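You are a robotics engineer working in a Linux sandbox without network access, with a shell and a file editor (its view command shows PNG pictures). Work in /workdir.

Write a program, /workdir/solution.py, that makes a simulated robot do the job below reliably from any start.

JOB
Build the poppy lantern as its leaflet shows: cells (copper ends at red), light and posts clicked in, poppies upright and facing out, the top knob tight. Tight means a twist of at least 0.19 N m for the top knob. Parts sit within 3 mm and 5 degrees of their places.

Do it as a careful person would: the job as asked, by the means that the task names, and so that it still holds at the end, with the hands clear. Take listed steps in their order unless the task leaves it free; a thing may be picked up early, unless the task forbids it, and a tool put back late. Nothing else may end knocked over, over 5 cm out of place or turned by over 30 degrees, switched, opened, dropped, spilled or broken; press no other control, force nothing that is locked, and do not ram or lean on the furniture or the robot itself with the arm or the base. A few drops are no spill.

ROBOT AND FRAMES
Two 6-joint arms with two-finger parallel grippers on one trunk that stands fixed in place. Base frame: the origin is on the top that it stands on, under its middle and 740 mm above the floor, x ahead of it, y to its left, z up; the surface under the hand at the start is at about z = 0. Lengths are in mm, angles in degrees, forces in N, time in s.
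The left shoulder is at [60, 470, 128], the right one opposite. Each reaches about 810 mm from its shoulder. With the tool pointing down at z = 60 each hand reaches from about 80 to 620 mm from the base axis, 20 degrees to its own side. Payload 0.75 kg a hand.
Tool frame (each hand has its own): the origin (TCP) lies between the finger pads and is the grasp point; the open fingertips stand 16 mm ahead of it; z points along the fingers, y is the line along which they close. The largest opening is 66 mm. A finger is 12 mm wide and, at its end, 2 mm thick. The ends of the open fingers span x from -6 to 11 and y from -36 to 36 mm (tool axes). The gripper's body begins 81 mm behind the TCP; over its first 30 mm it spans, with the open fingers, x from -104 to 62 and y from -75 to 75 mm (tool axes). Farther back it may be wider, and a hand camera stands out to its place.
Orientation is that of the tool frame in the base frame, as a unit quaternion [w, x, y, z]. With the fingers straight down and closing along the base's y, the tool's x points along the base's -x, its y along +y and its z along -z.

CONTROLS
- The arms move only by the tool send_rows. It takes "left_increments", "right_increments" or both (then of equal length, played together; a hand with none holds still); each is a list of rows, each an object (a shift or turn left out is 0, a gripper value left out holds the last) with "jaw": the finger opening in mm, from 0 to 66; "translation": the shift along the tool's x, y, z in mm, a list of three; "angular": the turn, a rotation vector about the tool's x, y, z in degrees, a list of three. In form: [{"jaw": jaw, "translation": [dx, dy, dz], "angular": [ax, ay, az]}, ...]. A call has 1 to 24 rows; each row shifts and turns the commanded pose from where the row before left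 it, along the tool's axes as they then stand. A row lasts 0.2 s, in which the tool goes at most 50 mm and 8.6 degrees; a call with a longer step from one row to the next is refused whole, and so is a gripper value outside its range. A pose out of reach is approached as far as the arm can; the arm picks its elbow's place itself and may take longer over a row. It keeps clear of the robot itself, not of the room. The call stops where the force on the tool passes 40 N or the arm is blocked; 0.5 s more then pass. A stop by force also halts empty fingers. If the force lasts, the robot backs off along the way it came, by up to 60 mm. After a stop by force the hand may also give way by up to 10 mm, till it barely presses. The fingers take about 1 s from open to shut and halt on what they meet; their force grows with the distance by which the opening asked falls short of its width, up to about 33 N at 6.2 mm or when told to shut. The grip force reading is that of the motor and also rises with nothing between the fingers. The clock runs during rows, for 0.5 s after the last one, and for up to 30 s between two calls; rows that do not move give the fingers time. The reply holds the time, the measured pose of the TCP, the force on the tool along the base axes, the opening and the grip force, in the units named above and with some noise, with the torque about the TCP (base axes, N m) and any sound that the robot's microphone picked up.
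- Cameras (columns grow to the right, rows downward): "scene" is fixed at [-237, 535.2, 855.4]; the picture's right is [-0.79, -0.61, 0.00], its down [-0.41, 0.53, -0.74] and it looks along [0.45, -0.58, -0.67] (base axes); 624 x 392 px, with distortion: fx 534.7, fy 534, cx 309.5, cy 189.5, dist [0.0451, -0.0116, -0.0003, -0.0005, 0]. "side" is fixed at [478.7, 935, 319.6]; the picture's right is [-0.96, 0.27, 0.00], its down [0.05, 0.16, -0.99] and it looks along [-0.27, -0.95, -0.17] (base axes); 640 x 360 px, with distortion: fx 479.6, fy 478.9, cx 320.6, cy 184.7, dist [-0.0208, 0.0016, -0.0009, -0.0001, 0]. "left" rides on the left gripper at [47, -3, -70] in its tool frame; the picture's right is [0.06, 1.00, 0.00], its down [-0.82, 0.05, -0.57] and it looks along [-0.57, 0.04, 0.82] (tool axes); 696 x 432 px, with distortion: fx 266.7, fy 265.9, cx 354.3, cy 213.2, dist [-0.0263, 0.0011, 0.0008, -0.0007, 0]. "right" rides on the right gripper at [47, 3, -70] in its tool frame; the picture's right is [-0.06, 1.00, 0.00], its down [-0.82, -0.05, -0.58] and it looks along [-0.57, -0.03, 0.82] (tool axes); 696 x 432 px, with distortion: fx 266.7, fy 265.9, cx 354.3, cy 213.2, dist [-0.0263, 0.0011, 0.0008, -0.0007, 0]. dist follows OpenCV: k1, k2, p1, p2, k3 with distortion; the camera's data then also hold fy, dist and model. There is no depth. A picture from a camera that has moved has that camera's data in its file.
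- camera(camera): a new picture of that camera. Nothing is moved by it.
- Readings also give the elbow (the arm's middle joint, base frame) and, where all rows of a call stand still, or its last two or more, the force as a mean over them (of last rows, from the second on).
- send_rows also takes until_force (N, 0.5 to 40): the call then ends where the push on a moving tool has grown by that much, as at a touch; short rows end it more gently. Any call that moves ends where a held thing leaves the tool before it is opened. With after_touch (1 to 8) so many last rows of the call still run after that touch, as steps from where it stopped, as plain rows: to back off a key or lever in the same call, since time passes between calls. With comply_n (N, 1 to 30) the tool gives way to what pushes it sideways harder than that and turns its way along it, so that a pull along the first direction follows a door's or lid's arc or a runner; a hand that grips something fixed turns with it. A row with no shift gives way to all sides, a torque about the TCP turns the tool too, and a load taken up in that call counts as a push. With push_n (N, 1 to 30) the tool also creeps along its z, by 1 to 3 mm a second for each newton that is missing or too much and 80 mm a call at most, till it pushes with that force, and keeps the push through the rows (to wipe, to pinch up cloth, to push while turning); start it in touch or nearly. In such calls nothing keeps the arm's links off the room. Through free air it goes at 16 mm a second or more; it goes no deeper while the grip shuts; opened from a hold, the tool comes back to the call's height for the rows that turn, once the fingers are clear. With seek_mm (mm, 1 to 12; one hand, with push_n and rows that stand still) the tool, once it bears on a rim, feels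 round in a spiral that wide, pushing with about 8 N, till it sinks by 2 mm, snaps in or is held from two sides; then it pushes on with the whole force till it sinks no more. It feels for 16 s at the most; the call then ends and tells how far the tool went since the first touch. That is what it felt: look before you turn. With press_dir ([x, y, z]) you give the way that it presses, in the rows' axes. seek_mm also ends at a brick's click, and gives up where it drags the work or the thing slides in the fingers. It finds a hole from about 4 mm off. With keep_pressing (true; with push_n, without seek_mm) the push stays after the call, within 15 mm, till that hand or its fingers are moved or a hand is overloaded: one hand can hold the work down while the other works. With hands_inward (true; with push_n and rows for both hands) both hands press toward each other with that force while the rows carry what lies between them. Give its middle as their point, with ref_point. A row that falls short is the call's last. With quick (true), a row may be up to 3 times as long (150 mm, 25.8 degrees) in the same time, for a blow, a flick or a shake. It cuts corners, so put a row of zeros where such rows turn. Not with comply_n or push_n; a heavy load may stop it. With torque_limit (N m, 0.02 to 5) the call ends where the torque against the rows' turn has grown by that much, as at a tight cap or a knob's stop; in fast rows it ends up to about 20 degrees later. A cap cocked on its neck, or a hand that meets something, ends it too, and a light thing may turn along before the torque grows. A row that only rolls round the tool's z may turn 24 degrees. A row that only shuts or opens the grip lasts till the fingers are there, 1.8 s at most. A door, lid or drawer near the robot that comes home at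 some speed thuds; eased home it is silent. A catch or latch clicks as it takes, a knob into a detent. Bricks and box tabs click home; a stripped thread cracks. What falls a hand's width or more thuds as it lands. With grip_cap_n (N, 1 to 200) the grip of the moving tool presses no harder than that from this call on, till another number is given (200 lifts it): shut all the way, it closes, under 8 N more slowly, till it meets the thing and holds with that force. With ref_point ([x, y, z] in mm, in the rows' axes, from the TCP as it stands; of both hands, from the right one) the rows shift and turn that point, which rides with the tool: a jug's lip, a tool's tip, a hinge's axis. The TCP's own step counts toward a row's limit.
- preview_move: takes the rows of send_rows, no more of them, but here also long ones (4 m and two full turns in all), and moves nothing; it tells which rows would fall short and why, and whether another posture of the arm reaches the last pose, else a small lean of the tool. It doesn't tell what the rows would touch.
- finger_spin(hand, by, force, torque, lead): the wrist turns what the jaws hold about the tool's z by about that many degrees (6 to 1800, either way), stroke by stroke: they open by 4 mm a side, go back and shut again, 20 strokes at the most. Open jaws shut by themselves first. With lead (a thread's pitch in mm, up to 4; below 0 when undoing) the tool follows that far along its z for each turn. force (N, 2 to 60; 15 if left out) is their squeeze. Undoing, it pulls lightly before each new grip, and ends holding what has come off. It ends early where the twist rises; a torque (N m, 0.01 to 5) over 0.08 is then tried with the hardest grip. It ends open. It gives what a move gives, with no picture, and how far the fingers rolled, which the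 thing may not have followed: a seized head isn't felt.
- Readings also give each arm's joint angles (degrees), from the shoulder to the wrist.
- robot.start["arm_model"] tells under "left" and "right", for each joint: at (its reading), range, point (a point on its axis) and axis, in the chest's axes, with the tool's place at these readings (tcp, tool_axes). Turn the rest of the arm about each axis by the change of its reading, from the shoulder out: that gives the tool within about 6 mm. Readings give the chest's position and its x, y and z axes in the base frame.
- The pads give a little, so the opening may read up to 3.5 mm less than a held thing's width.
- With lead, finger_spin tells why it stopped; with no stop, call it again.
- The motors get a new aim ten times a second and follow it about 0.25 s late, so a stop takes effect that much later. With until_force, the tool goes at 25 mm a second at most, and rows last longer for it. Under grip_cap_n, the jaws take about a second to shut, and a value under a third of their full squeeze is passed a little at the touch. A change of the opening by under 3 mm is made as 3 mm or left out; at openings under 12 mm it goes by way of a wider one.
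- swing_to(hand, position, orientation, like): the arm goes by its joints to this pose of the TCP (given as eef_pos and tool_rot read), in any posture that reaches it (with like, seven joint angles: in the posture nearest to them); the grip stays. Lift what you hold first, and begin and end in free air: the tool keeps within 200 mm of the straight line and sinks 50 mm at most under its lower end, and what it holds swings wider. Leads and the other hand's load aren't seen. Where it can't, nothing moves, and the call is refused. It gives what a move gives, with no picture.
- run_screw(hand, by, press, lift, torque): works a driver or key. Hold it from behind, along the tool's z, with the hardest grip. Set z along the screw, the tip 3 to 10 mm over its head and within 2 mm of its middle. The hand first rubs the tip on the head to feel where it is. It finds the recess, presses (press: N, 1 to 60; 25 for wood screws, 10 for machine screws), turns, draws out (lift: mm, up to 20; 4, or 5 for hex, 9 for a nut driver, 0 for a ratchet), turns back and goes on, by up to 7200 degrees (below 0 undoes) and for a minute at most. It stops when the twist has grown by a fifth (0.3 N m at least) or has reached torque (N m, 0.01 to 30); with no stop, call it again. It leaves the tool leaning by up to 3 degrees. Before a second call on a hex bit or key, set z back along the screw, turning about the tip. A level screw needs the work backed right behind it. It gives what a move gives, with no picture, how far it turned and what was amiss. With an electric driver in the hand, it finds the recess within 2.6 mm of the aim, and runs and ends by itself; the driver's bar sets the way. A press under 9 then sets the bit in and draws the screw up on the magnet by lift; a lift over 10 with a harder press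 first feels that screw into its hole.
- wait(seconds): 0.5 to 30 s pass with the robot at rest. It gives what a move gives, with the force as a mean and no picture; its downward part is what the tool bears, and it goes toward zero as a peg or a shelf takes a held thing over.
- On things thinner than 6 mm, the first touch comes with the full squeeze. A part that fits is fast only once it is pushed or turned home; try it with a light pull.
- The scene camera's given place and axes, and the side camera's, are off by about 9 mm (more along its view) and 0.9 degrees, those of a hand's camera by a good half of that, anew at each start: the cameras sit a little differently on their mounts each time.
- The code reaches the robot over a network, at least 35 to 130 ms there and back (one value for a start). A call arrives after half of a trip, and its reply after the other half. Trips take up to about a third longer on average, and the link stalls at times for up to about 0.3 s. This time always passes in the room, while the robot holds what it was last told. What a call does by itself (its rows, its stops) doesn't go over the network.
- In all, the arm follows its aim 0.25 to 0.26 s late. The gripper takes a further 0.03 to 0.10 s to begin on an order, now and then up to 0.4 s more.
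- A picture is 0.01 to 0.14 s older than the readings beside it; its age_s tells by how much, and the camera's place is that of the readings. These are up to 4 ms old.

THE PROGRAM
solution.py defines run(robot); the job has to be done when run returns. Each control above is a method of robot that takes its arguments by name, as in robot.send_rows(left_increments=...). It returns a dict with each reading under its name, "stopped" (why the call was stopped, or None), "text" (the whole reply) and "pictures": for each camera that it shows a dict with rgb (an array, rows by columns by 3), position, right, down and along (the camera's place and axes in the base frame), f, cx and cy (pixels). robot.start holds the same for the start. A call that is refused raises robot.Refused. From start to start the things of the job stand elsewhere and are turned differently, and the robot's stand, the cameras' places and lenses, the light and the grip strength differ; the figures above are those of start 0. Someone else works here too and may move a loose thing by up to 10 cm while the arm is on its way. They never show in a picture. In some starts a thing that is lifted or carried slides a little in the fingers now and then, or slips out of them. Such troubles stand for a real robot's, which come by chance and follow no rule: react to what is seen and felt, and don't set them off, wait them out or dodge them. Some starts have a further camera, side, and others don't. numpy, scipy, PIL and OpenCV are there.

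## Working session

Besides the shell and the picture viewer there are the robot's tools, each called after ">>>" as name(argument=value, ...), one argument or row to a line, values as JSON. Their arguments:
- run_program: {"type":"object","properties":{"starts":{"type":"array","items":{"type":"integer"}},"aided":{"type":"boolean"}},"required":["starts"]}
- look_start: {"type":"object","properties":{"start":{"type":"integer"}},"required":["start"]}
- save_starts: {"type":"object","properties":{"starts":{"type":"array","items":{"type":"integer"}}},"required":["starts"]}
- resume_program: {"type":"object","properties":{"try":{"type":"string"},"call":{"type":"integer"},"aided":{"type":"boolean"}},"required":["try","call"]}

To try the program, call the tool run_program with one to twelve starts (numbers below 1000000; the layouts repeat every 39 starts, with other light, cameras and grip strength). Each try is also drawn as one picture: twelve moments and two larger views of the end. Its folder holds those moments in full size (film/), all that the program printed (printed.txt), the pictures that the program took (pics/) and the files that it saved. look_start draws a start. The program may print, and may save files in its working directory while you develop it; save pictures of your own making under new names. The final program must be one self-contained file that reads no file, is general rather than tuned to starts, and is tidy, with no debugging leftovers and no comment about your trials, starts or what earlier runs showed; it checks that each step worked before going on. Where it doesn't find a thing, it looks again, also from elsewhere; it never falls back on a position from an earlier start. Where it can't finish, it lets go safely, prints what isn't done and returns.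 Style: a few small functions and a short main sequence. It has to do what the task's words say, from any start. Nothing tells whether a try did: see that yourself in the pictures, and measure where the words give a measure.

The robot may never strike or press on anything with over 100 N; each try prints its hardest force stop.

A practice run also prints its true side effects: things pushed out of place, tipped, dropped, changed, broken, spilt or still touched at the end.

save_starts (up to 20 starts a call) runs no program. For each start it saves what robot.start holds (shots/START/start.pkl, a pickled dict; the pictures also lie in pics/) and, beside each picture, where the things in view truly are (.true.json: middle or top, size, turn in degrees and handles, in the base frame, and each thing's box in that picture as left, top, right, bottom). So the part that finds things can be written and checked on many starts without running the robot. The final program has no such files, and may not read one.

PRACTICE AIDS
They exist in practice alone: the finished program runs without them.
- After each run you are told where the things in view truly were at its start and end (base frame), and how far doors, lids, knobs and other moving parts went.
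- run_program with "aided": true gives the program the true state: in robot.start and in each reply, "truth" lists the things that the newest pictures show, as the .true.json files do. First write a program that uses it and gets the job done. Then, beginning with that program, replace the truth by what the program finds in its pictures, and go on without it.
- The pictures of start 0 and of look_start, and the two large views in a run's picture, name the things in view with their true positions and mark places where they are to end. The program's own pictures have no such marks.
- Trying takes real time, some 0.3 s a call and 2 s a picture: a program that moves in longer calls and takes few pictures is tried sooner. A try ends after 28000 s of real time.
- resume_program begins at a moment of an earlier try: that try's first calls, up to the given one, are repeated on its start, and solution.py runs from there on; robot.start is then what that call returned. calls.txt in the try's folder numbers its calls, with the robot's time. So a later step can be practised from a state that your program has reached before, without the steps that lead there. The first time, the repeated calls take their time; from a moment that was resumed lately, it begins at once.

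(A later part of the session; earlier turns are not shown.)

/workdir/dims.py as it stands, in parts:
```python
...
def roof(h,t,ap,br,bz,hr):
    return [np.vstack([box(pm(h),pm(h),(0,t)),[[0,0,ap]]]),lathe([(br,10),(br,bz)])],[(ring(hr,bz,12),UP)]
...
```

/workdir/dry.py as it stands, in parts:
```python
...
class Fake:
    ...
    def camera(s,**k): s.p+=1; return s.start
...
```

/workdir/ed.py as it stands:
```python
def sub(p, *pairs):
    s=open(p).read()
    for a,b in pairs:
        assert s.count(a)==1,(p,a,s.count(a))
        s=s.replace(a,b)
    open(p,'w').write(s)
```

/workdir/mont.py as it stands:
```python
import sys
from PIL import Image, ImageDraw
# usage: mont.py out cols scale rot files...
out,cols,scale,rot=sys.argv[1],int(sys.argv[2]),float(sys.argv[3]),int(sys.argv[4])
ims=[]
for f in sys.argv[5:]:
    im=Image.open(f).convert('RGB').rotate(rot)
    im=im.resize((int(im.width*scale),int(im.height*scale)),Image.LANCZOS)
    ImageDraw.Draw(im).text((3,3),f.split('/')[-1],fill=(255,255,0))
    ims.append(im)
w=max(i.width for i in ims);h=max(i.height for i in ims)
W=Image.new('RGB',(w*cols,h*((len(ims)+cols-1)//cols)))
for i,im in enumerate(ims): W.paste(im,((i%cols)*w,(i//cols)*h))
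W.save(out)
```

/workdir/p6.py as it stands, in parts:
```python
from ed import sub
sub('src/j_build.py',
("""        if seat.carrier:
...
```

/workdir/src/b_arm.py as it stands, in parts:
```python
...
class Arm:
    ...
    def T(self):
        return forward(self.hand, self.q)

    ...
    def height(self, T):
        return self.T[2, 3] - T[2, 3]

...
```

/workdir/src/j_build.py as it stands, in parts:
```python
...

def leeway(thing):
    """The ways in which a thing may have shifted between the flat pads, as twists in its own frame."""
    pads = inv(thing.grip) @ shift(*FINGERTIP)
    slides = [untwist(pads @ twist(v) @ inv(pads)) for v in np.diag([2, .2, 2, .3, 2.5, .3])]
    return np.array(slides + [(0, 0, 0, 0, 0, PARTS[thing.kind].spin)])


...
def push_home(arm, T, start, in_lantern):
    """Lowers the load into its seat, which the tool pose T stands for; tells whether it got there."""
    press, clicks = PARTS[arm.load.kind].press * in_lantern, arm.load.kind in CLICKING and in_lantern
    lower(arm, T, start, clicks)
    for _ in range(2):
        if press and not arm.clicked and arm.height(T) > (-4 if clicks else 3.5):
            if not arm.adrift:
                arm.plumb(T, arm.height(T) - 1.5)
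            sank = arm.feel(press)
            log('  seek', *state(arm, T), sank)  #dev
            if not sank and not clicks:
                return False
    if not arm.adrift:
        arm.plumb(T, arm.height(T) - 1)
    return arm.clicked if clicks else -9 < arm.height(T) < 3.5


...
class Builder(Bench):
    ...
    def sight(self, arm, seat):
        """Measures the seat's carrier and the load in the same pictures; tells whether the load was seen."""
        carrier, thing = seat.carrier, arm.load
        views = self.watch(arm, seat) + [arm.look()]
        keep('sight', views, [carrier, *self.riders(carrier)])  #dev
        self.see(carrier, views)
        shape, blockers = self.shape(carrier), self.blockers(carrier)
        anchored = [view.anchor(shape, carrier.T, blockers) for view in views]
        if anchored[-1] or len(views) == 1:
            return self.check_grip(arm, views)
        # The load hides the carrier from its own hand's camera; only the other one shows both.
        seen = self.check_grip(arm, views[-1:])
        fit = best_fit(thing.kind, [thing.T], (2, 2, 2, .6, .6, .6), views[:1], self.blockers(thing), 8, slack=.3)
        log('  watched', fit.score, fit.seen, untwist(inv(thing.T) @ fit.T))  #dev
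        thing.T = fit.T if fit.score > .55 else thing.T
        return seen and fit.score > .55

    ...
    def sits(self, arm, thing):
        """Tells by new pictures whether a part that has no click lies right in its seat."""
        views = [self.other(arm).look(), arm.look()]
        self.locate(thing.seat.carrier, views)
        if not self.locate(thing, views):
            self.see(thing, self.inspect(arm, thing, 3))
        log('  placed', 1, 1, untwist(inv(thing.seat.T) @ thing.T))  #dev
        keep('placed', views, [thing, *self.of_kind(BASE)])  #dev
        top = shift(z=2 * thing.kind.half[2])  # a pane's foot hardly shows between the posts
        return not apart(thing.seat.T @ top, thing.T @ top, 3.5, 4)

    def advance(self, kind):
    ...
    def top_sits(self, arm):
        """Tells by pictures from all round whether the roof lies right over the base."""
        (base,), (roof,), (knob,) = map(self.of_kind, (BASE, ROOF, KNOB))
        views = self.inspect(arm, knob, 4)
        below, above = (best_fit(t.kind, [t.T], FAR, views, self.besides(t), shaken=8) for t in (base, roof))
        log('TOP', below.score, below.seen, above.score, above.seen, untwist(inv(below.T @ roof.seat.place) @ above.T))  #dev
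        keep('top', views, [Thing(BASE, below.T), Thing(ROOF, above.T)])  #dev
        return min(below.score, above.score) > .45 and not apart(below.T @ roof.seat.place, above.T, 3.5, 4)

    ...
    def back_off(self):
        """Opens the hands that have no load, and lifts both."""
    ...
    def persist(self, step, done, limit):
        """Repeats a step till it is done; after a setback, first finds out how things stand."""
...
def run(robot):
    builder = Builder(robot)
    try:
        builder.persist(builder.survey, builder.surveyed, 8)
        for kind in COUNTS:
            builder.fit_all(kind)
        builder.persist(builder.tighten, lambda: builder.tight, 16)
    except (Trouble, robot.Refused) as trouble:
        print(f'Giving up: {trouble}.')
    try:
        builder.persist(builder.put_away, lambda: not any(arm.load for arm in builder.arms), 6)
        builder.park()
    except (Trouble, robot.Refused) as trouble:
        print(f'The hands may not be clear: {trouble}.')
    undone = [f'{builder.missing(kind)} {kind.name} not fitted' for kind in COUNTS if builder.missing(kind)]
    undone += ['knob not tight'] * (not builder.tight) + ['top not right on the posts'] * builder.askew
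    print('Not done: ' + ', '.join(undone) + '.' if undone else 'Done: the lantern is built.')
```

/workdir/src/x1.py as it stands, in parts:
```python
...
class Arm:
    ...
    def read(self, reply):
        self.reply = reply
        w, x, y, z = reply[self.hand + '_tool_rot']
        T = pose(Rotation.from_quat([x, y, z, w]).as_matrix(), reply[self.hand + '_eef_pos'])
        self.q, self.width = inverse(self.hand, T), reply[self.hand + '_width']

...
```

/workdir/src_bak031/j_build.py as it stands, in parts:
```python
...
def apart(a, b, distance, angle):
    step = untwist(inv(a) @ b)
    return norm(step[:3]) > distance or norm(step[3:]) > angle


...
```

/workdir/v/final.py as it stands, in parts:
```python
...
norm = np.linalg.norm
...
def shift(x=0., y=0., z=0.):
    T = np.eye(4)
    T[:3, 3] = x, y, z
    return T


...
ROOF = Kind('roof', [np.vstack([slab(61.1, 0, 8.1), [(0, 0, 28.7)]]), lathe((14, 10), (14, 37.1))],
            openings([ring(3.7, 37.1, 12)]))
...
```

View /workdir/v/a.png

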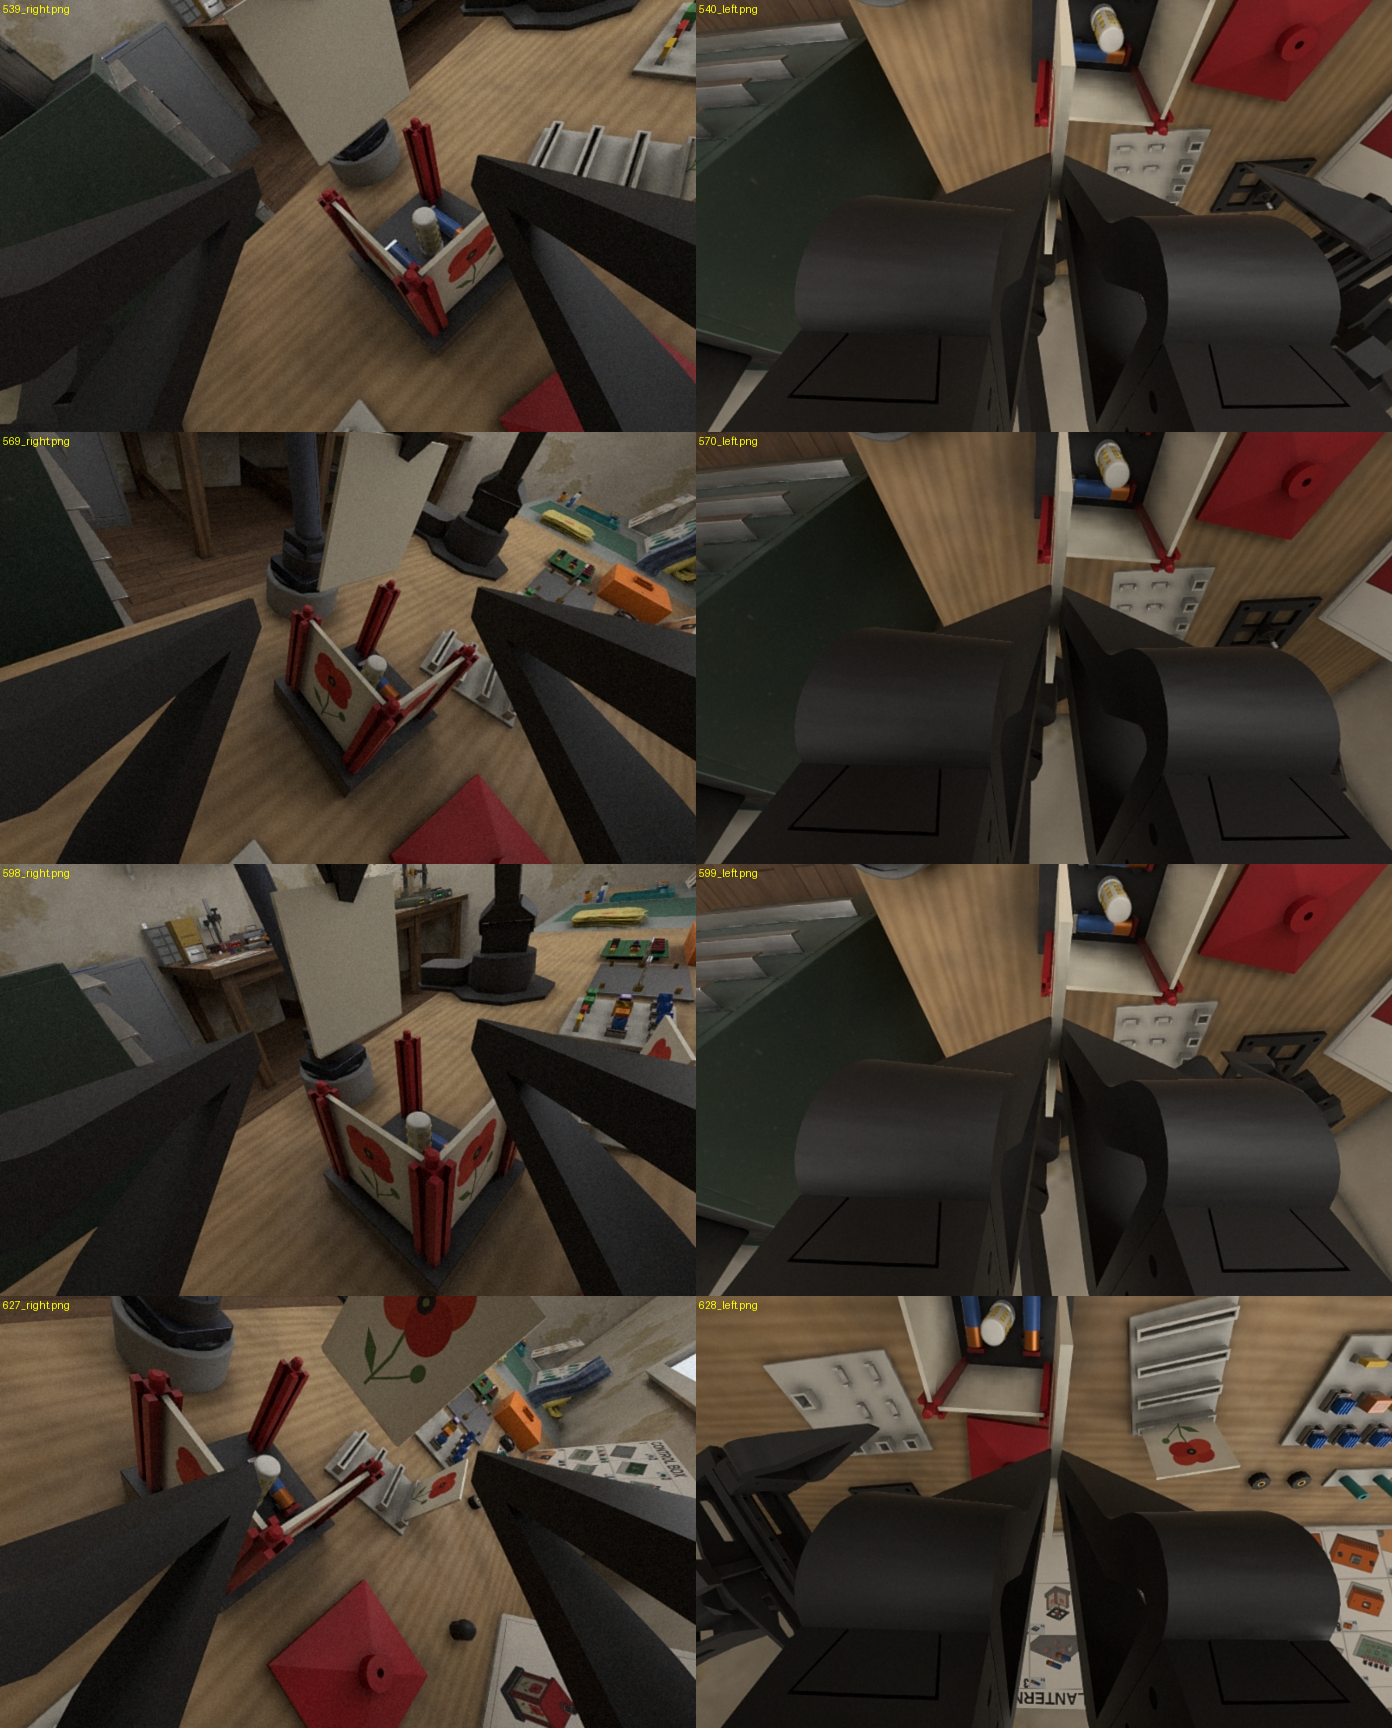

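```bash
cd /workdir; python - <<'P'
import glob,re
for f in sorted(glob.glob('runs/0[345]*/printed.txt')):
    L=open(f).read().split('\n'); on=False
    for i,l in enumerate(L):
        if l.startswith('PICK'): on='pane' in l; who=l.split()[2:5]
        if l.startswith('PLACE'): to=l.split()[3]
        if on and l.startswith('BLOCKED'):
            zs=[x for x in L[i-30:i] if x.startswith(' z ')][-2:]
            print(f[5:17], who[0], who[2], to, ' | '.join(re.sub(r' w .*','',z) for z in zs))
P
```

```text
035_start10/ left 15.76 True  z 95.5 [0.26 0.03 0.07] [0.83 -0.33 94.37] F [1.5 -7.1 7.5] |  z 92.5 [0.02 -0.01 -0.12] [0.32 -0.84 93.76] F [2.9 -9.5 13.2]
035_start25/ right 16.51 True  z 92.5 [0.07 -0.05 -0.12] [-0.7 0.39 93.5 ] F [0.8 0.5 6.5] |  z 89.5 [0.24 -0.06 -0.03] [-0.61 1.29 93.31] F [1.2 3.6 14.1]
035_start25/ left 16.12 True  z 3.5 [0.21 -0.04 -0.01] [1.55 1. 5.07] F [0.3 -0.7 7.4] |  z 0.5 [0.04 -0.05 -0.09] [1.63 0.7 4.85] F [1.9 -1.7 14.6]
035_start25/ left 16.12 True  z 98.5 [0.24 -0.2 0.02] [1.71 -0.4 98.65] F [2.9 -7.2 9.6] |  z 95.5 [-0. -0.29 0.02] [2. -0.82 98.35] F [3.9 -10.9 13.6]
035_start37/ left 15.14 False  z 10.5 [-0.29 -0.04 0.01] [1.42 -0.17 12.89] F [0.9 -1.9 7.9] |  z 7.5 [-0.56 -0.43 -0.02] [2.31 -1.18 12.77] F [2.7 -4.5 12.8]
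035_start37/ left 15.14 False  z 7.5 [-0.41 -0.2 -0.05] [1.34 -0.73 11.83] F [0.5 -1.9 10.8] |  z 4.5 [-0.61 -0.48 0.07] [2.23 -1.54 11.62] F [2.5 -3.7 15.2]
035_start37/ left 15.14 False  z 7.5 [-0.27 -0.18 0.04] [1.7 -1.04 10.76] F [1.8 -2.9 9.6] |  z 4.5 [-0.66 -0.33 0.14] [2.58 -1.66 10.53] F [3.5 -2.9 13.5]
035_start37/ left 15.14 False  z 4.5 [-0.57 -0.38 -0.07] [2.23 -1.36 10.12] F [2.4 -4.4 10.7] |  z 1.5 [-0.95 -0.53 -0.07] [3.21 -2.06 9.59] F [1.2 -3.3 14.8]
035_start37/ left 15.14 False  z 7.5 [-0.43 -0.4 0.02] [2.22 -0.27 10.97] F [2. -3.1 9.6] |  z 4.5 [-0.6 -0.44 -0.05] [2.9 -0.47 10.56] F [0.3 -1.6 12.4]
035_start37/ left 15.14 False  z 10.5 [-0.07 0.13 -0.08] [1.21 0.08 11.8 ] F [1.1 -1.1 5.2] |  z 7.5 [-0.43 -0.18 -0.13] [2.19 -0.62 11.38] F [3.4 -4.9 11.6]
035_start37/ left 15.14 False  z 1.5 [-0.76 -0.29 -0.14] [2.43 -1.88 7.09] F [3.3 -4.3 10.9] |  z -1.5 [-0.99 -0.41 -0.14] [3.21 -2.48 6.67] F [4.6 -6.9 15.7]
035_start37/ left 15.14 False  z 4.5 [-0.12 -0.19 -0.15] [1.43 -0.68 9.05] F [2.8 -4. 11. ] |  z 1.5 [-0.57 -0.42 -0.04] [2.41 -1.09 8.82] F [3.5 -5.4 15. ]
035_start37/ left 15.14 False  z 4.5 [-0.57 -0.21 -0.14] [1.82 -0.7 9.16] F [1.7 -1.2 10.2] |  z 1.5 [-0.77 -0.48 -0.03] [3.1 -0.41 8.95] F [3.2 -3. 15.1]
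035_start37/ left 15.14 False  z 7.5 [-0.4 -0.36 -0.41] [1.71 -0.27 10.67] F [3. -4.1 10.1] |  z 4.5 [-0.4 -0.35 -0.31] [1.91 -0.27 10.46] F [2.1 -3. 12.5]
035_start37/ left 15.14 False  z 4.5 [-0.4 -0.35 -0.31] [1.91 -0.27 10.46] F [2.1 -3. 12.5] |  z 13.5 [-0.18 -0.1 -0.07] [0.64 -0.12 18.43] F [1.3 -1.6 12.4]
035_start7/p right 15.48 True  z 95.5 [-0.07 -0.05 0.07] [-1.19 0.25 95.01] F [0.3 1.3 4.5] |  z 92.5 [0.02 0.02 0.06] [-0.64 0.56 93.95] F [2.5 4.1 11.6]
035_start7/p right 15.49 True  z 95.5 [-0.21 0.21 -0.2 ] [-0.15 0.27 94.35] F [4.2 4.2 6.4] |  z 92.5 [-0.14 0.12 -0.23] [-0.04 -0.13 93.95] F [4.3 4.5 11.4]
036_start10/ left 15.14 True  z 101.5 [0.55 -0.25 -0.24] [-0.01 -0.17 96.59] F [-1.5 6.5 -2.4] |  z 98.5 [0.7 -0.2 -0.25] [0.39 -0.37 94.29] F [3.1 -19.7 11.6]
036_start16/ right 2.97 True  z 98.5 [-0.27 0.14 0.06] [0.11 0.28 96.86] F [1.2 3. 5.4] |  z 95.5 [-0.29 0.3 -0.07] [0.81 -0.07 94.52] F [4.8 6.5 11.9]
036_start16/ left 29.96 True  z 3.5 [0.42 -0.19 -0.2 ] [0.26 0.26 4.51] F [0. -0.5 9.1] |  z 0.5 [0.07 -0.21 -0.2 ] [0.37 -0.23 4.33] F [-0.2 0.5 11.8]
036_start25/ right 15.59 True  z 92.5 [-0.01 0.1 -0.05] [0. -0.64 92.19] F [0. -0.9 4.5] |  z 89.5 [0.15 0.11 -0.05] [-0. -0.24 92. ] F [0.8 0.1 11.1]
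036_start25/ right 14.73 True  z 101.5 [-0.01 -0.03 0.13] [0.14 0.25 101.94] F [0.5 1. 5.4] |  z 98.5 [0.07 -0.11 0.13] [0.44 0.55 101.25] F [1.6 2.9 11.2]
036_start32/ right 15.33 True  z 6.5 [-0.36 0.14 -0.17] [1.06 -0.84 5.45] F [6.5 8. 8.8] |  z 3.5 [-0.08 -0.05 -0.06] [1.16 -1.04 5.26] F [5.6 10.5 12.6]
036_start32/ left 30.15 True  z 92.5 [-0.19 -0.16 0.07] [0.95 -0.65 93.02] F [2.9 -8.6 10.7] |  z 89.5 [-0.52 -0.21 -0.03] [1. -0.75 92.64] F [1.4 -8. 12. ]
036_start32/ left 30.15 True  z 92.5 [-0.23 0.06 -0.02] [0.99 -1.19 94.79] F [1.1 -6. 9.4] |  z 89.5 [-0.58 0.02 -0.04] [1.04 -1.2 94.31] F [2.1 -8.7 13.4]
036_start35/ left 2.5 False  z 7.5 [0.17 0.12 0.02] [1.22 0.32 6.89] F [2.6 -6.9 8.8] |  z 4.5 [-0.14 0.02 0.04] [1.45 0.02 6.64] F [3.9 -7.5 12.6]
036_start35/ left 2.5 False  z 1.5 [0.09 -0.02 0.05] [0.21 -0.37 4.01] F [2.4 -3.5 9.5] |  z -1.5 [-0.02 -0.22 0.06] [0.31 -0.45 3.91] F [5.1 -8.3 14.4]
036_start35/ left 2.5 False  z 13.5 [-0. 0.16 -0.08] [-0.07 0.49 16.62] F [-1.7 0.2 9.1] |  z 10.5 [-0.21 0.01 -0.07] [0.25 0.1 16.54] F [1. -3.7 16.1]
036_start35/ left 2.5 False  z 13.5 [-0.09 -0.07 -0.03] [0.23 0.12 15.87] F [2.3 -3.2 7.3] |  z 10.5 [-0.3 -0.21 -0.17] [0.55 -0.37 15.49] F [6.1 -10.4 14.9]
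036_start35/ left 2.5 False  z 1.5 [-0.19 0.08 -0.3 ] [1.16 -0.47 3.66] F [3. -5.3 9. ] |  z -1.5 [-0.56 -0.12 -0.28] [1.39 -0.76 3.5 ] F [5.5 -9.9 14.5]
036_start35/ left 2.5 False  z 7.5 [0.15 0.15 -0.2 ] [0.66 -0.07 6.02] F [1.5 -2.6 4.7] |  z 4.5 [0.1 0.05 -0.19] [0.67 -0.06 5.32] F [5.9 -8. 12.7]
036_start35/ left 29.61 True  z 92.5 [0.3 0.05 0.01] [0.45 -0.63 91.27] F [-0.1 -3.7 6.4] |  z 89.5 [0.05 -0.01 0.13] [0.91 -0.51 90.88] F [1.3 -6.1 11.7]
037_start26/ right 15.28 True  z 98.5 [-0.37 0.02 -0.08] [0.34 -0.31 98.73] F [2.2 3.7 6.4] |  z 95.5 [-0.62 0.09 -0.08] [1.05 -0.62 94.44] F [6.8 10.8 12.6]
037_start26/ right 14.77 True  z 6.5 [-0.5 0.22 -0.14] [-0.72 -1.36 7.63] F [0.6 -0.2 10.3] |  z 3.5 [-0.16 0.11 -0.18] [-0.73 -1.46 7.52] F [2.9 0.5 16.7]
037_start29/ right 15.34 True  z 92.5 [0.01 0.12 -0.16] [-0.44 0.32 94.94] F [1.8 1.3 10. ] |  z 89.5 [0.17 -0.04 -0.19] [-0.12 0.71 94.41] F [3.2 2.5 13.6]
037_start29/ right 29.87 True  z 95.5 [-0.08 0.22 -0.07] [-0.3 0.2 95.62] F [0.3 -0.1 3.9] |  z 92.5 [0.17 0.21 -0.34] [0.44 0.8 94.5 ] F [3.4 2.6 11.3]
041_start54/ right 15.44 True  z 3.5 [-0.14 0.01 -0.14] [0.23 0.47 5.15] F [0.8 0.1 9.7] |  z 0.5 [0.12 -0.18 -0.34] [0.25 0.45 5.16] F [0.7 -0.8 15.2]
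042_start39/ right 15.06 True  z 92.5 [-0.09 0.14 -0.28] [0.25 0.9 93.08] F [0.7 0. 3.9] |  z 89.5 [0.06 -0.02 -0.39] [0.16 0.8 92.27] F [1.1 2.4 12.1]
050_start121 right 3.09 True  z 3.5 [0.12 0.09 -0.32] [0.2 0.55 5.19] F [3.8 4.7 10.5] |  z 0.5 [0.29 -0.06 -0.32] [0.3 0.65 5.18] F [2.4 3. 14.7]
050_start121 right 3.09 True  z 95.5 [-0.39 -0.03 -0.21] [0.49 0.63 94.44] F [1.8 1.9 5.8] |  z 92.5 [-0.3 -0.1 -0.47] [1.78 0.12 93.23] F [2.8 5.6 12.3]
050_start130 left 14.78 True  z -2.5 [-0.57 -0.11 0.2 ] [-2.13 -3.13 9.06] F [-1.9 -4.2 16.9] |  z -5.5 [-0.66 -0.08 0.08] [-2.54 -3.83 9.02] F [-1.5 -1.6 19.8]
050_start130 left 14.78 False  z 4.5 [0.09 -0.28 -0.08] [1.38 0.3 6.81] F [-0.7 1.3 9.1] |  z 1.5 [-0.38 -0.56 0.19] [3.52 -0.38 6.32] F [1. 0.6 13.8]
050_start131 right 29.64 True  z 92.5 [0. 0.08 -0. ] [0.41 0.32 92.7 ] F [0.4 -1.7 8.5] |  z 89.5 [0.25 0.01 -0.1 ] [0.7 1.12 92.29] F [2.7 0.6 11.8]
050_start131 right 29.16 True  z 92.5 [0.19 -0.1 0.05] [-1.14 0.79 93.1 ] F [2.4 1.9 9.5] |  z 89.5 [0.34 -0.06 -0.1 ] [-0.65 0.59 92.7 ] F [2.1 1.6 12.7]
050_start136 left 30.01 True  z 0.5 [0.08 0. 0.17] [0.37 0.27 5.42] F [0.4 1.7 9.8] |  z -2.5 [-0.35 -0.07 0.11] [0.83 0.04 5.01] F [1.4 0.9 12.5]
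050_start136 left 30.27 True  z 98.5 [0.17 -0.15 0.17] [2.06 0.51 98.36] F [3. -4.1 5.9] |  z 95.5 [-0.25 -0.3 0.47] [2.84 0.39 98.04] F [7.2 -9.2 12.7]
050_start136 left 30.27 True  z 0.5 [-0.05 0.2 0.1 ] [0.09 -0.17 4.22] F [0.7 -0.5 9.7] |  z -2.5 [-0.21 0.22 0.1 ] [0.27 -0.38 3.92] F [3.2 -2.4 12.9]
053_start156 right 14.64 True  z 92.5 [-0.09 -0.08 -0. ] [0.19 0.57 93.17] F [0.5 0.8 5.9] |  z 89.5 [0.07 -0.1 -0. ] [0.39 0.87 92.66] F [0.8 1.9 14.2]
053_start156 right 14.64 True  z 3.5 [-0.27 0.23 0.15] [-0.12 -0.45 3.74] F [-0.7 -0.1 5.3] |  z 0.5 [-0.27 0.23 0.15] [-0.02 -0.45 3.54] F [2.2 4. 14.3]
053_start156 right 14.64 True  z 95.5 [-0.16 0.2 0.14] [-0.11 0.49 95.6 ] F [-0.1 1.3 4.3] |  z 92.5 [0. 0.21 -0.02] [-0. 0.69 93.59] F [1. 3.7 11.7]
053_start159 right 2.87 True  z 6.5 [-0.03 0.16 -0.06] [-0.69 -0.28 7.4 ] F [0.3 0.8 5.1] |  z 3.5 [0.04 0.25 0.1 ] [-0.19 -0.09 7.09] F [1.4 1.3 14.8]
053_start171 right 14.9 True  z 92.5 [-0.03 0.18 -0.27] [-0.54 0.4 93.94] F [1. 3.3 8.2] |  z 89.5 [-0.03 0.06 -0.15] [-1.34 1.29 93.53] F [0.7 3.7 12.8]
```

```bash
cd /workdir; python - <<'P'
import glob,re
import numpy as np
D={}
for f in sorted(glob.glob('runs/0[345]*/printed.txt')):
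    for l in open(f):
        if l.startswith('PICK'): k=l.split()[1]
        if l.startswith(' placed'):
            n=np.array([float(x) for x in re.findall(r'-?\d+\.?\d*',l)])[2:]
            h={'pane':92,'top':47.5,'roof':37.1}[k]
            top=n[:3]+np.cross(np.radians(n[3:]),[0,0,h])
            D.setdefault(k,[]).append((np.linalg.norm(n[:3]),np.linalg.norm(top),np.linalg.norm(n[3:])))
            if np.linalg.norm(top)>2.6 or np.linalg.norm(n[3:])>3.3: print(f,k,n,top.round(1))
for k,v in D.items(): print(k,len(v),np.percentile(v,[50,90,99,100],axis=0).T.round(1))
P
awk '$2>1250' runs/054_start217/calls.txt | head -190| tr '\n' ';' | sed 's/ s send_rows/r/g; s/ s camera/C/g; s/ s preview_move/P/g; s/ s swing_to/S/g; s/ s wait/W/g'; ls runs/054_start217/pics | grep png | tail -75 | tr '\n' ' '
```

```text
623 1252.0r;624 1253.2r;625 1256.3r;626 1256.4C;627 1261.0r;628 1261.1P;629 1268.1r;630 1273.7r;631 1275.3r;632 1275.4C;633 1275.5C;634 1284.1r;635 1286.8r;636 1289.4r;637 1292.0r;638 1293.2r;639 1294.5r;640 1295.7r;641 1297.0r;642 1305.3r;643 1306.9r;644 1309.6r;645 1310.4S;646 1310.5C;647 1310.6C;648 1316.0r;649 1317.2r;650 1317.3P;651 1317.4C;652 1319.7r;653 1322.4r;654 1325.0r;655 1327.6r;656 1330.2r;657 1330.5C;658 1332.6r;659 1334.8r;660 1336.0r;661 1338.9r;662 1339.0C;663 1344.2r;664 1344.3P;665 1348.3r;666 1348.4C;667 1348.7C;668 1351.8r;669 1354.4r;670 1357.0r;671 1359.6r;672 1362.2r;673 1364.8r;674 1366.0r;675 1367.3r;676 1368.5r;677 1369.8r;678 1371.0r;679 1372.2r;680 1373.4r;681 1374.6r;682 1375.9r;683 1377.1r;684 1378.3r;685 1379.6r;686 1381.2r;687 1384.0r;688 1384.1C;689 1384.2C;690 1387.7r;691 1393.2r;692 1396.0r;693 1396.1P;694 1396.2C;695 1398.2r;696 1400.9r;697 1403.5r;698 1406.2r;699 1408.8r;700 1411.4r;701 1411.5C;702 1414.0r;703 1416.0r;704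 1418.2r;705 1418.3C;706 1421.6r;707 1425.7r;708 1425.8P;709 1432.0r;710 1433.8r;711 1434.0C;712 1434.1C;713 1438.8r;714 1441.4r;715 1444.0r;716 1446.6r;717 1449.2r;718 1451.8r;719 1453.0r;720 1454.3r;721 1455.5r;722 1456.7r;723 1458.0r;724 1459.5r;725 1459.6C;726 1460.9r;727 1462.1r;728 1463.3r;729 1464.6r;730 1465.8r;731 1467.0r;732 1468.2r;733 1468.3C;734 1469.6r;735 1470.9r;736 1472.1r;737 1473.3r;738 1473.4C;739 1476.0r;740 1478.4r;741 1483.6r;742 1485.0r;743 1490.5r;744 1492.1r;745 1492.2P;746 1492.3C;747 1494.5r;748 1497.1r;749 1499.7r;750 1499.8C;751 1501.3r;752 1503.9r;753 1506.5r;754 1508.9r;755 1509.8r;756 1510.6r;757 1511.7r;758 1512.5r;759 1513.4r;760 1514.3r;761 1515.9r;762 1519.2r;763 1521.2r;764 1522.2r;765 1523.0r;766 1523.8r;767 1524.7r;768 1525.5r;769 1526.3r;770 1527.1r;771 1527.9r;772 1528.7r;773 1529.6r;774 1530.4r;775 1531.2r;776 1532.8r;777 1536.1r;778 1538.1r;779 1538.9r;780 1539.8r;781 1540.7r;782 1541.6r;783 1542.4r;784 1543.2r;785 1544.0r;786 1544.8r;787 1545.7r;788 1546.5r;789 1547.3r;790 1548.1r;791 1548.9r;792 1550.5r;793 1553.7r;794 1555.8r;795 1556.6r;796 1557.4r;797 1558.2r;798 1559.0r;799 1559.8r;800 1560.7r;801 1561.5r;802 1562.3r;803 1563.1r;804 1563.9r;805 1564.8r;806 1565.6r;807 1567.2r;808 1570.4r;809 1572.6r;810 1573.5r;811 1574.3r;812 1575.1r;395_right.png 399_right.png 402_right.png 407_right.png 411_left.png 412_right.png 441_left.png 442_right.png 447_right.png 451_right.png 456_right.png 463_left.png 464_right.png 492_left.png 493_right.png 499_right.png 502_right.png 507_right.png 514_left.png 515_right.png 541_left.png 542_right.png 546_right.png 549_right.png 553_right.png 560_left.png 561_right.png 575_left.png 576_right.png 580_right.png 584_right.png 588_right.png 595_left.png 596_right.png 611_left.png 612_right.png 616_right.png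 622_right.png 627_right.png 654_right.png 657_right.png 659_right.png 661_right.png 663_right.png 667_left.png 669_left.png 673_right.png 676_right.png 682_right.png 688_left.png 689_right.png 702_left.png 703_right.png 707_right.png 714_right.png 719_right.png 723_left.png 724_right.png 745_left.png 746_right.png 752_left.png 759_left.png 763_left.png 769_right.png 770_left.png 783_left.png 792_left.png 797_left.png 805_right.png 809_right.png 944_right.png 946_right.png 949_right.png 951_right.png 953_right.png Traceback (most recent call last):
  File "<stdin>", line 9, in <module>
NameError: name 'k' is not defined
```

```bash
cd /workdir; p=runs/054_start217/pics; python mont.py v/a.png 3 .8 0 $p/575_left.png $p/595_left.png $p/611_left.png $p/612_right.png $p/627_right.png $p/676_right.png $p/682_right.png $p/688_left.png $p/702_left.png $p/707_right.png $p/723_left.png $p/745_left.png; python - <<'P'
import glob,re
import numpy as np
D={}
for f in sorted(glob.glob('runs/0[345]*/printed.txt')):
    k=None
    for l in open(f):
        if l.startswith('PICK'): k=l.split()[1]
        if l.startswith(' placed') and k:
            n=np.array([float(x) for x in re.findall(r'-?\d+\.?\d*',l)])[2:]
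            if len(n)!=6: continue
            h={'pane':92,'top':47.5,'roof':37.1}[k]
            top=n[:3]+np.cross(np.radians(n[3:]),[0,0,h])
            D.setdefault(k,[]).append((np.linalg.norm(n[:3]),np.linalg.norm(top),np.linalg.norm(n[3:])))
            if np.linalg.norm(top)>2.6 or np.linalg.norm(n[3:])>3.3: print(f,k,n,top.round(1))
for k,v in D.items(): print(k,len(v),np.percentile(v,[50,90,99,100],axis=0).T.round(1))
P
```

```text
Traceback (most recent call last):
  File "<stdin>", line 11, in <module>
KeyError: 'knob'
```

View /workdir/v/a.png

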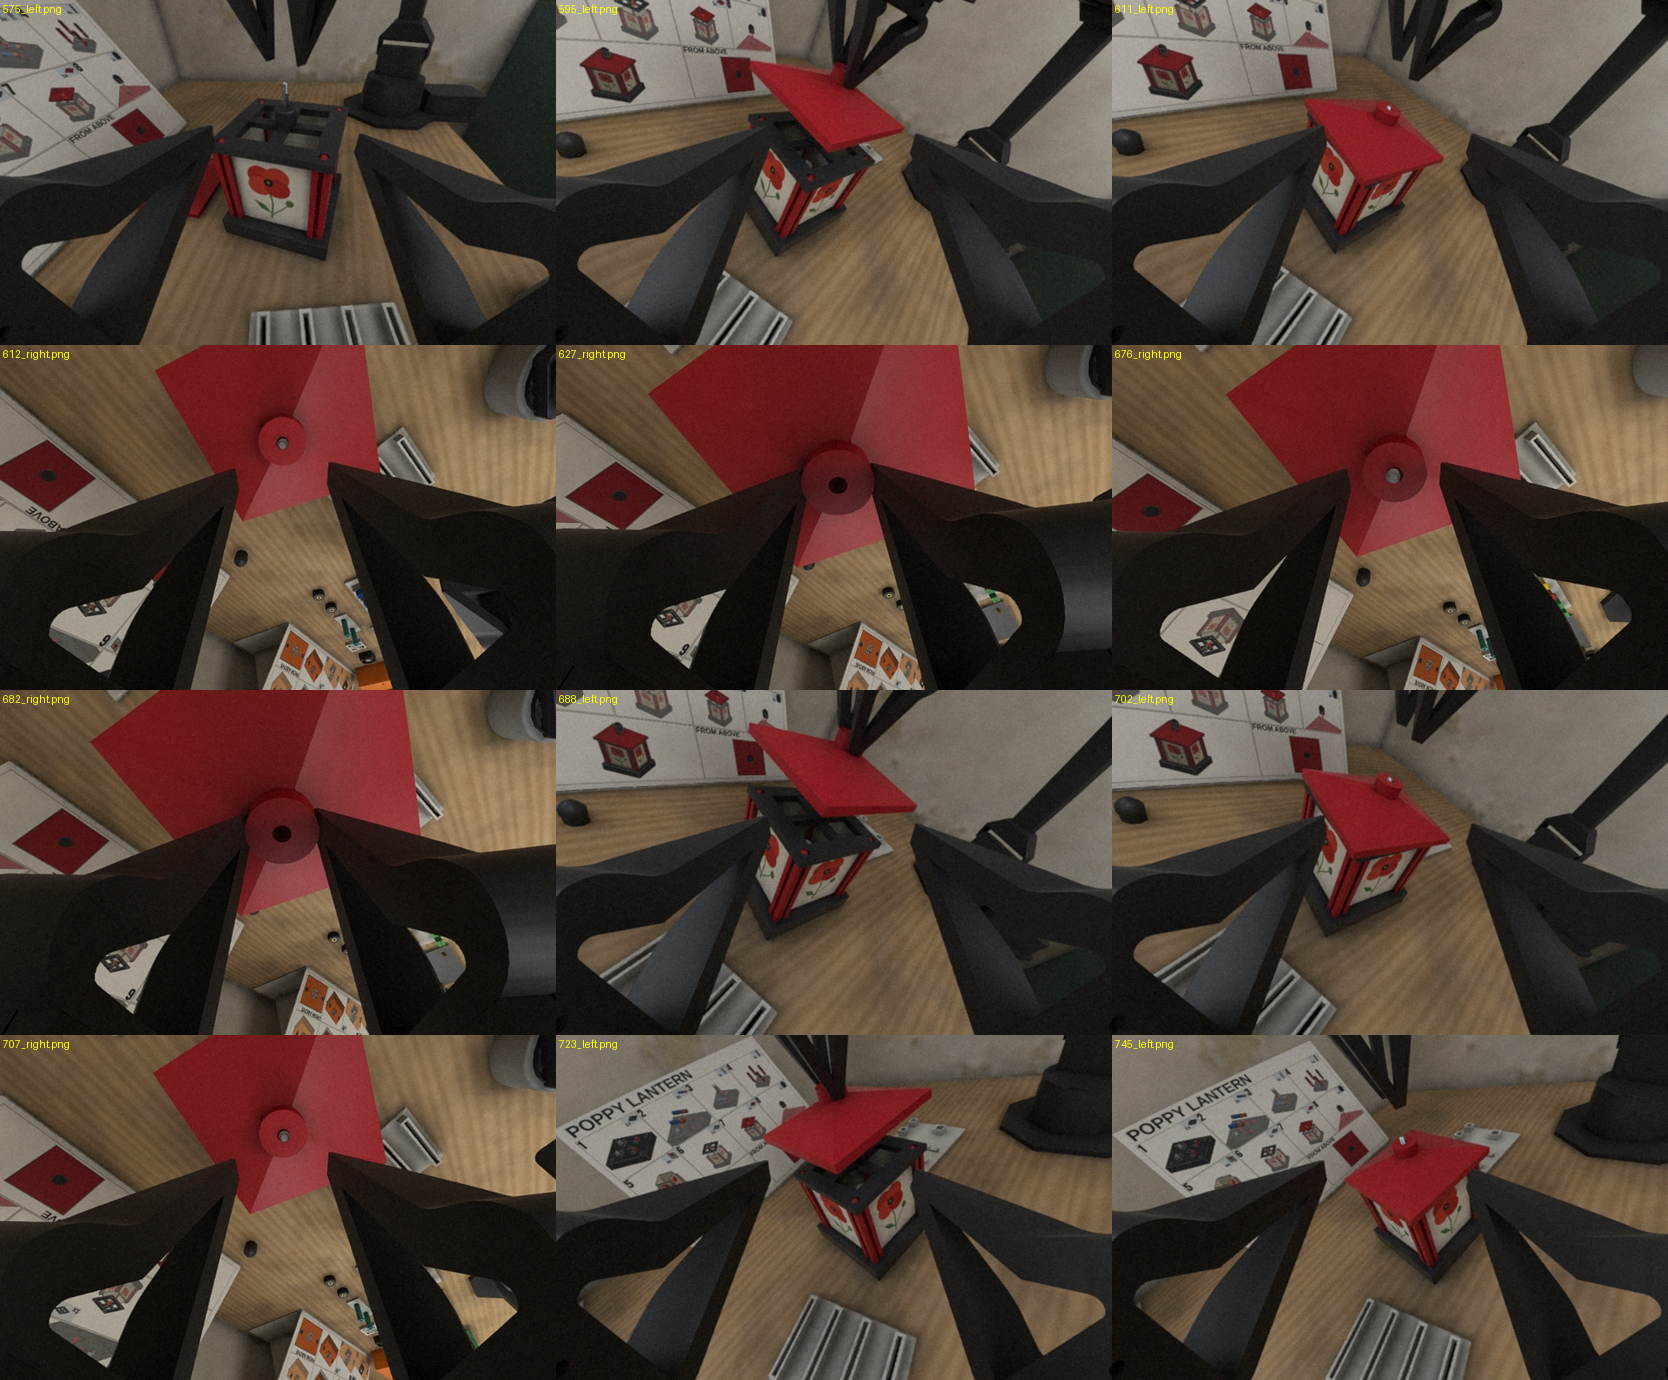

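```bash
cd /workdir; python - <<'P'
import glob,re
import numpy as np
D={}
for f in sorted(glob.glob('runs/0[345]*/printed.txt')):
    k=None; last=None
    for l in open(f):
        if l.startswith('PICK'): k=l.split()[1]
        if l.startswith(' open'): last=[float(x) for x in re.findall(r'-?\d+\.?\d*',l)]
        if l.startswith(' placed') and k in('pane','top','roof'):
            n=np.array([float(x) for x in re.findall(r'-?\d+\.?\d*',l)])[2:]
            if len(n)!=6: continue
            h={'pane':92,'top':47.5,'roof':37.1}[k]
            top=n[:3]+np.cross(np.radians(n[3:]),[0,0,h])
            D.setdefault(k,[]).append((np.linalg.norm(n[:3]),np.linalg.norm(top),np.linalg.norm(n[3:]),n[2],np.linalg.norm(n[3:5]),abs(n[5]),last[5]))
            if np.linalg.norm(top)>2.6 or np.linalg.norm(n[3:])>3.3: print(f,k,n,top.round(1))
for k,v in D.items():
    print(k,len(v)); print(np.percentile(v,[0,50,90,99,100],axis=0).T.round(1))
P
```

```text
runs/035_start8/printed.txt pane [-5.88 -0.02  0.15 -0.08  3.58  0.  ] [-0.1  0.1  0.2]
runs/037_start22/printed.txt top [ 1.77  1.9   1.01 -0.   -0.   -0.57] [1.8 1.9 1. ]
runs/050_start135/printed.txt pane [-5.31 -0.15  0.34  0.02  3.3   0.04] [-0.  -0.2  0.3]
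pane 229
[[ 0.1  0.7  2.6  5.2  5.9]
 [ 0.   0.6  1.   1.7  2. ]
 [ 0.1  0.3  1.4  3.2  3.6]
 [-0.3  0.2  0.4  0.7  0.8]
 [ 0.   0.3  1.4  3.2  3.6]
 [ 0.   0.1  0.2  0.4  0.6]
 [-6.  -0.4  1.3  2.7  3.1]]
top 51
[[ 0.2  0.9  1.4  2.3  2.8]
 [ 0.1  1.   1.5  2.4  2.8]
 [ 0.   0.3  0.4  0.5  0.6]
 [-0.1  0.6  0.8  1.1  1.2]
 [ 0.   0.2  0.3  0.4  0.4]
 [ 0.   0.1  0.3  0.5  0.6]
 [-5.9 -1.4  0.1  0.8  1. ]]
roof 51
[[ 0.1  1.1  1.6  2.1  2.1]
 [ 0.1  1.1  1.6  2.1  2.2]
 [ 0.   0.5  0.9  1.2  1.3]
 [-1.5 -0.2  0.1  0.4  0.4]
 [ 0.   0.2  0.4  0.7  0.7]
 [ 0.   0.4  0.8  1.2  1.2]
 [-3.2 -1.4 -0.4  0.3  0.8]]
```

```bash
cd /workdir; cat > solution.py <<'P'
def run(robot):
    print({k: v for k, v in robot.start.items() if k not in ('pictures', 'arm_model', 'truth', 'text')})
    print(robot.start['text'][:1500])
    robot.camera(camera='right'); robot.camera(camera='left'); robot.camera(camera='scene')
P
cat > /tmp/e.py <<'P'
from ed import sub
sub('src/j_build.py',
("    return arm.clicked if clicks else -9 < arm.height(T) < 3.5\n", "    return arm.clicked if clicks else -9 < arm.height(T) < max(3.5, start / 10)\n"),
("""        top = shift(z=2 * thing.kind.half[2])  # a pane's foot hardly shows between the posts
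        return not apart(thing.seat.T @ top, thing.T @ top, 3.5, 4)
""", "        return in_place(thing.kind, thing.T, thing.seat.T)\n"),
("and not apart(below.T @ roof.seat.place, above.T, 3.5, 4)", "and in_place(ROOF, above.T, below.T @ roof.seat.place)"),
('''def leeway(thing):
''', '''def in_place(kind, T, place):
    """Whether a part at T is right down in its place; its top counts, as a pane's foot hardly shows."""
    top = shift(z=2 * kind.half[2])
    return not apart(place @ top, T @ top, 3.5, 4) and (T - place)[2, 3] < 2.3


def leeway(thing):
'''),
("""    try:
        builder.persist(builder.put_away,""", """    try:
        builder.back_off()
        builder.persist(builder.put_away,"""))
P
python /tmp/e.py; grep -n "def headroom" -A10 src/d_space.py
```

```text
99:    def headroom(self, body):
100-        """How far to lift the tool straight up to get it clear."""
101-        lifted = {z: self.arm.solve(shift(z=z) @ self.arm.T) for z in range(0, 131, 10)}
102-        return max(lifted, key=lambda z: -99 if lifted[z] is None else min(self.gap(lifted[z], body), 20))
103-
104-    def extend(self, ways, q, body, margin):
105-        """One of the nearest of these ways, carried on to q; None if none of them gets there."""
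106-        nearest = sorted(ways, key=lambda way: sum(map(travel, way, way[1:])) / 2 + travel(way[-1], q))[:3]
107-        return next((way + [q] for way in nearest if self.passes(way[-1], q, body, margin)), None)
108-
109-    def route(self, goal, body, margin):
```

>>> resume_program(
  try="054_start223",
  call=575,
  aided=true,
)

```text
start 223: the program ran to its end; ended at 1267 s after 3 calls; force stops 0; side effects: none; picture: runs/055_start223/film.png
truly, at the start (base frame, mm): lantern base middle [179.0, -71.0, 21.0], turned -7.0 degrees; poppy pane middle [196.0, 99.0, 52.0], turned -80.0 degrees; poppy pane middle [232.0, 105.0, 52.0], turned -80.0 degrees; poppy pane middle [272.0, 112.0, 52.0], turned -80.0 degrees; poppy pane middle [307.0, 118.0, 52.0], turned -80.0 degrees; top frame middle [428.0, -249.0, 24.0], turned -87.0 degrees; lantern roof middle [360.0, -95.0, 19.0], turned -102.0 degrees; lantern cell middle [156.0, -188.0, 7.0], turned 149.0 degrees; lantern cell middle [272.0, -246.0, 17.0], turned -87.0 degrees; light stick middle [424.0, -380.0, 10.0], turned -123.0 degrees; grooved post middle [318.0, -220.0, 65.0], turned -87.0 degrees; grooved post middle [320.0, -259.0, 65.0], turned -87.0 degrees; grooved post middle [322.0, -298.0, 65.0], turned -87.0 degrees; grooved post middle [324.0, -337.0, 65.0], turned -87.0 degrees; top knob middle [458.0, 29.0, 15.0], turned 142.0 degrees; panel rack middle [252.0, 108.0, 10.0], turned -80.0 degrees
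truly, at the end (base frame, mm): lantern base middle [178.0, -71.0, 21.0], turned -7.0 degrees; poppy pane middle [173.0, -116.0, 74.0], turned -7.0 degrees; poppy pane middle [224.0, -76.0, 74.0], turned 83.0 degrees; poppy pane middle [128.0, 65.0, 5.0], turned -110.0 degrees; poppy pane middle [307.0, 117.0, 52.0], turned -80.0 degrees; top frame middle [456.0, -319.0, 24.0], turned -87.0 degrees; lantern roof middle [360.0, -95.0, 19.0], turned -102.0 degrees; lantern cell middle [181.0, -45.0, 37.0], turned -7.0 degrees; lantern cell middle [175.0, -97.0, 37.0], turned -6.0 degrees; light stick middle [178.0, -71.0, 52.0], turned -6.0 degrees; grooved post middle [229.0, -31.0, 73.0], turned -7.0 degrees; grooved post middle [219.0, -122.0, 73.0], turned -96.0 degrees; grooved post middle [127.0, -111.0, 73.0], turned -97.0 degrees; grooved post middle [138.0, -20.0, 73.0], turned -7.0 degrees; top knob middle [458.0, 29.0, 15.0], turned 142.0 degrees; parts stand middle [272.0, -282.0, 10.0], turned -88.0 degrees
{'stopped': 'stopped in row 6 (left hand): the held thing left the tool; the commanded pose is now the measured one', 'time_s': 1267.2, 'left_eef_pos': [178.8, -24.0, 247.6], 'left_tool_rot': [0.121, 0.048, 0.991, -0.008], 'left_wrist_force': [1.5, -8.1, 4.3], 'left_torque': [0.2, 0.16, -0.02], 'left_width': 0.0, 'left_gripper_force': 16.1, 'left_joint angles': [81.7, 31.4, 0.0, 41.5, -13.7, 103.2, 72.5], 'left_elbow': [90.2, 265.0, 353.0], 'right_eef_pos': [228.2, -132.0, 188.6], 'right_tool_rot': [-0.325, 0.206, 0.807, 0.447], 'right_wrist_force': [-1.0, 0.7, -1.1], 'right_torque': [0.05, 0.05, -0.11], 'right_width': 65.5, 'right_gripper_force': 0.1, 'right_joint angles': [35.2, -3.9, 0.0, 127.3, 77.1, 66.9, 22.3], 'right_elbow': [92.2, -448.0, 431.1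], "left joints allow a turn about the tool's z of": [240.0, -100.0], 'chest position': [0.0, -0.0, 128.2], 'chest axes': [[1.0, 0.0, 0.0], [0.0, 1.0, 0.0], [0.0, 0.0, 1.0]], 'stopped in row 6 (left hand)': 'the held thing left the tool; the commanded pose is now the measured one'}
time_s: 1267.2
left_eef_pos: [178.8, -24.0, 247.6]
left_tool_rot: [0.121, 0.048, 0.991, -0.008]
left_wrist_force: [1.5, -8.1, 4.3]
left_torque: [0.2, 0.16, -0.02]
left_width: 0.0
left_gripper_force: 16.1
left_joint angles: [81.7, 31.4, 0.0, 41.5, -13.7, 103.2, 72.5]
left_elbow: [90.2, 265.0, 353.0]
right_eef_pos: [228.2, -132.0, 188.6]
right_tool_rot: [-0.325, 0.206, 0.807, 0.447]
right_wrist_force: [-1.0, 0.7, -1.1]
right_torque: [0.05, 0.05, -0.11]
right_width: 65.5
right_gripper_force: 0.1
right_joint angles: [35.2, -3.9, 0.0, 127.3, 77.1, 66.9, 22.3]
right_elbow: [92.2, -448.0, 431.1]
left joints allow a turn about the tool's z of: [240.0, -100.0]
chest position: [0.0, -0.0, 128.2]
chest axes: [[1.0, 0.0, 0.0], [0.0, 1.0, 0.0], [0.0, 0.0, 1.0]]
stopped in row 6 (left hand): the held thing left the tool; the commanded pose is now the measured one
```

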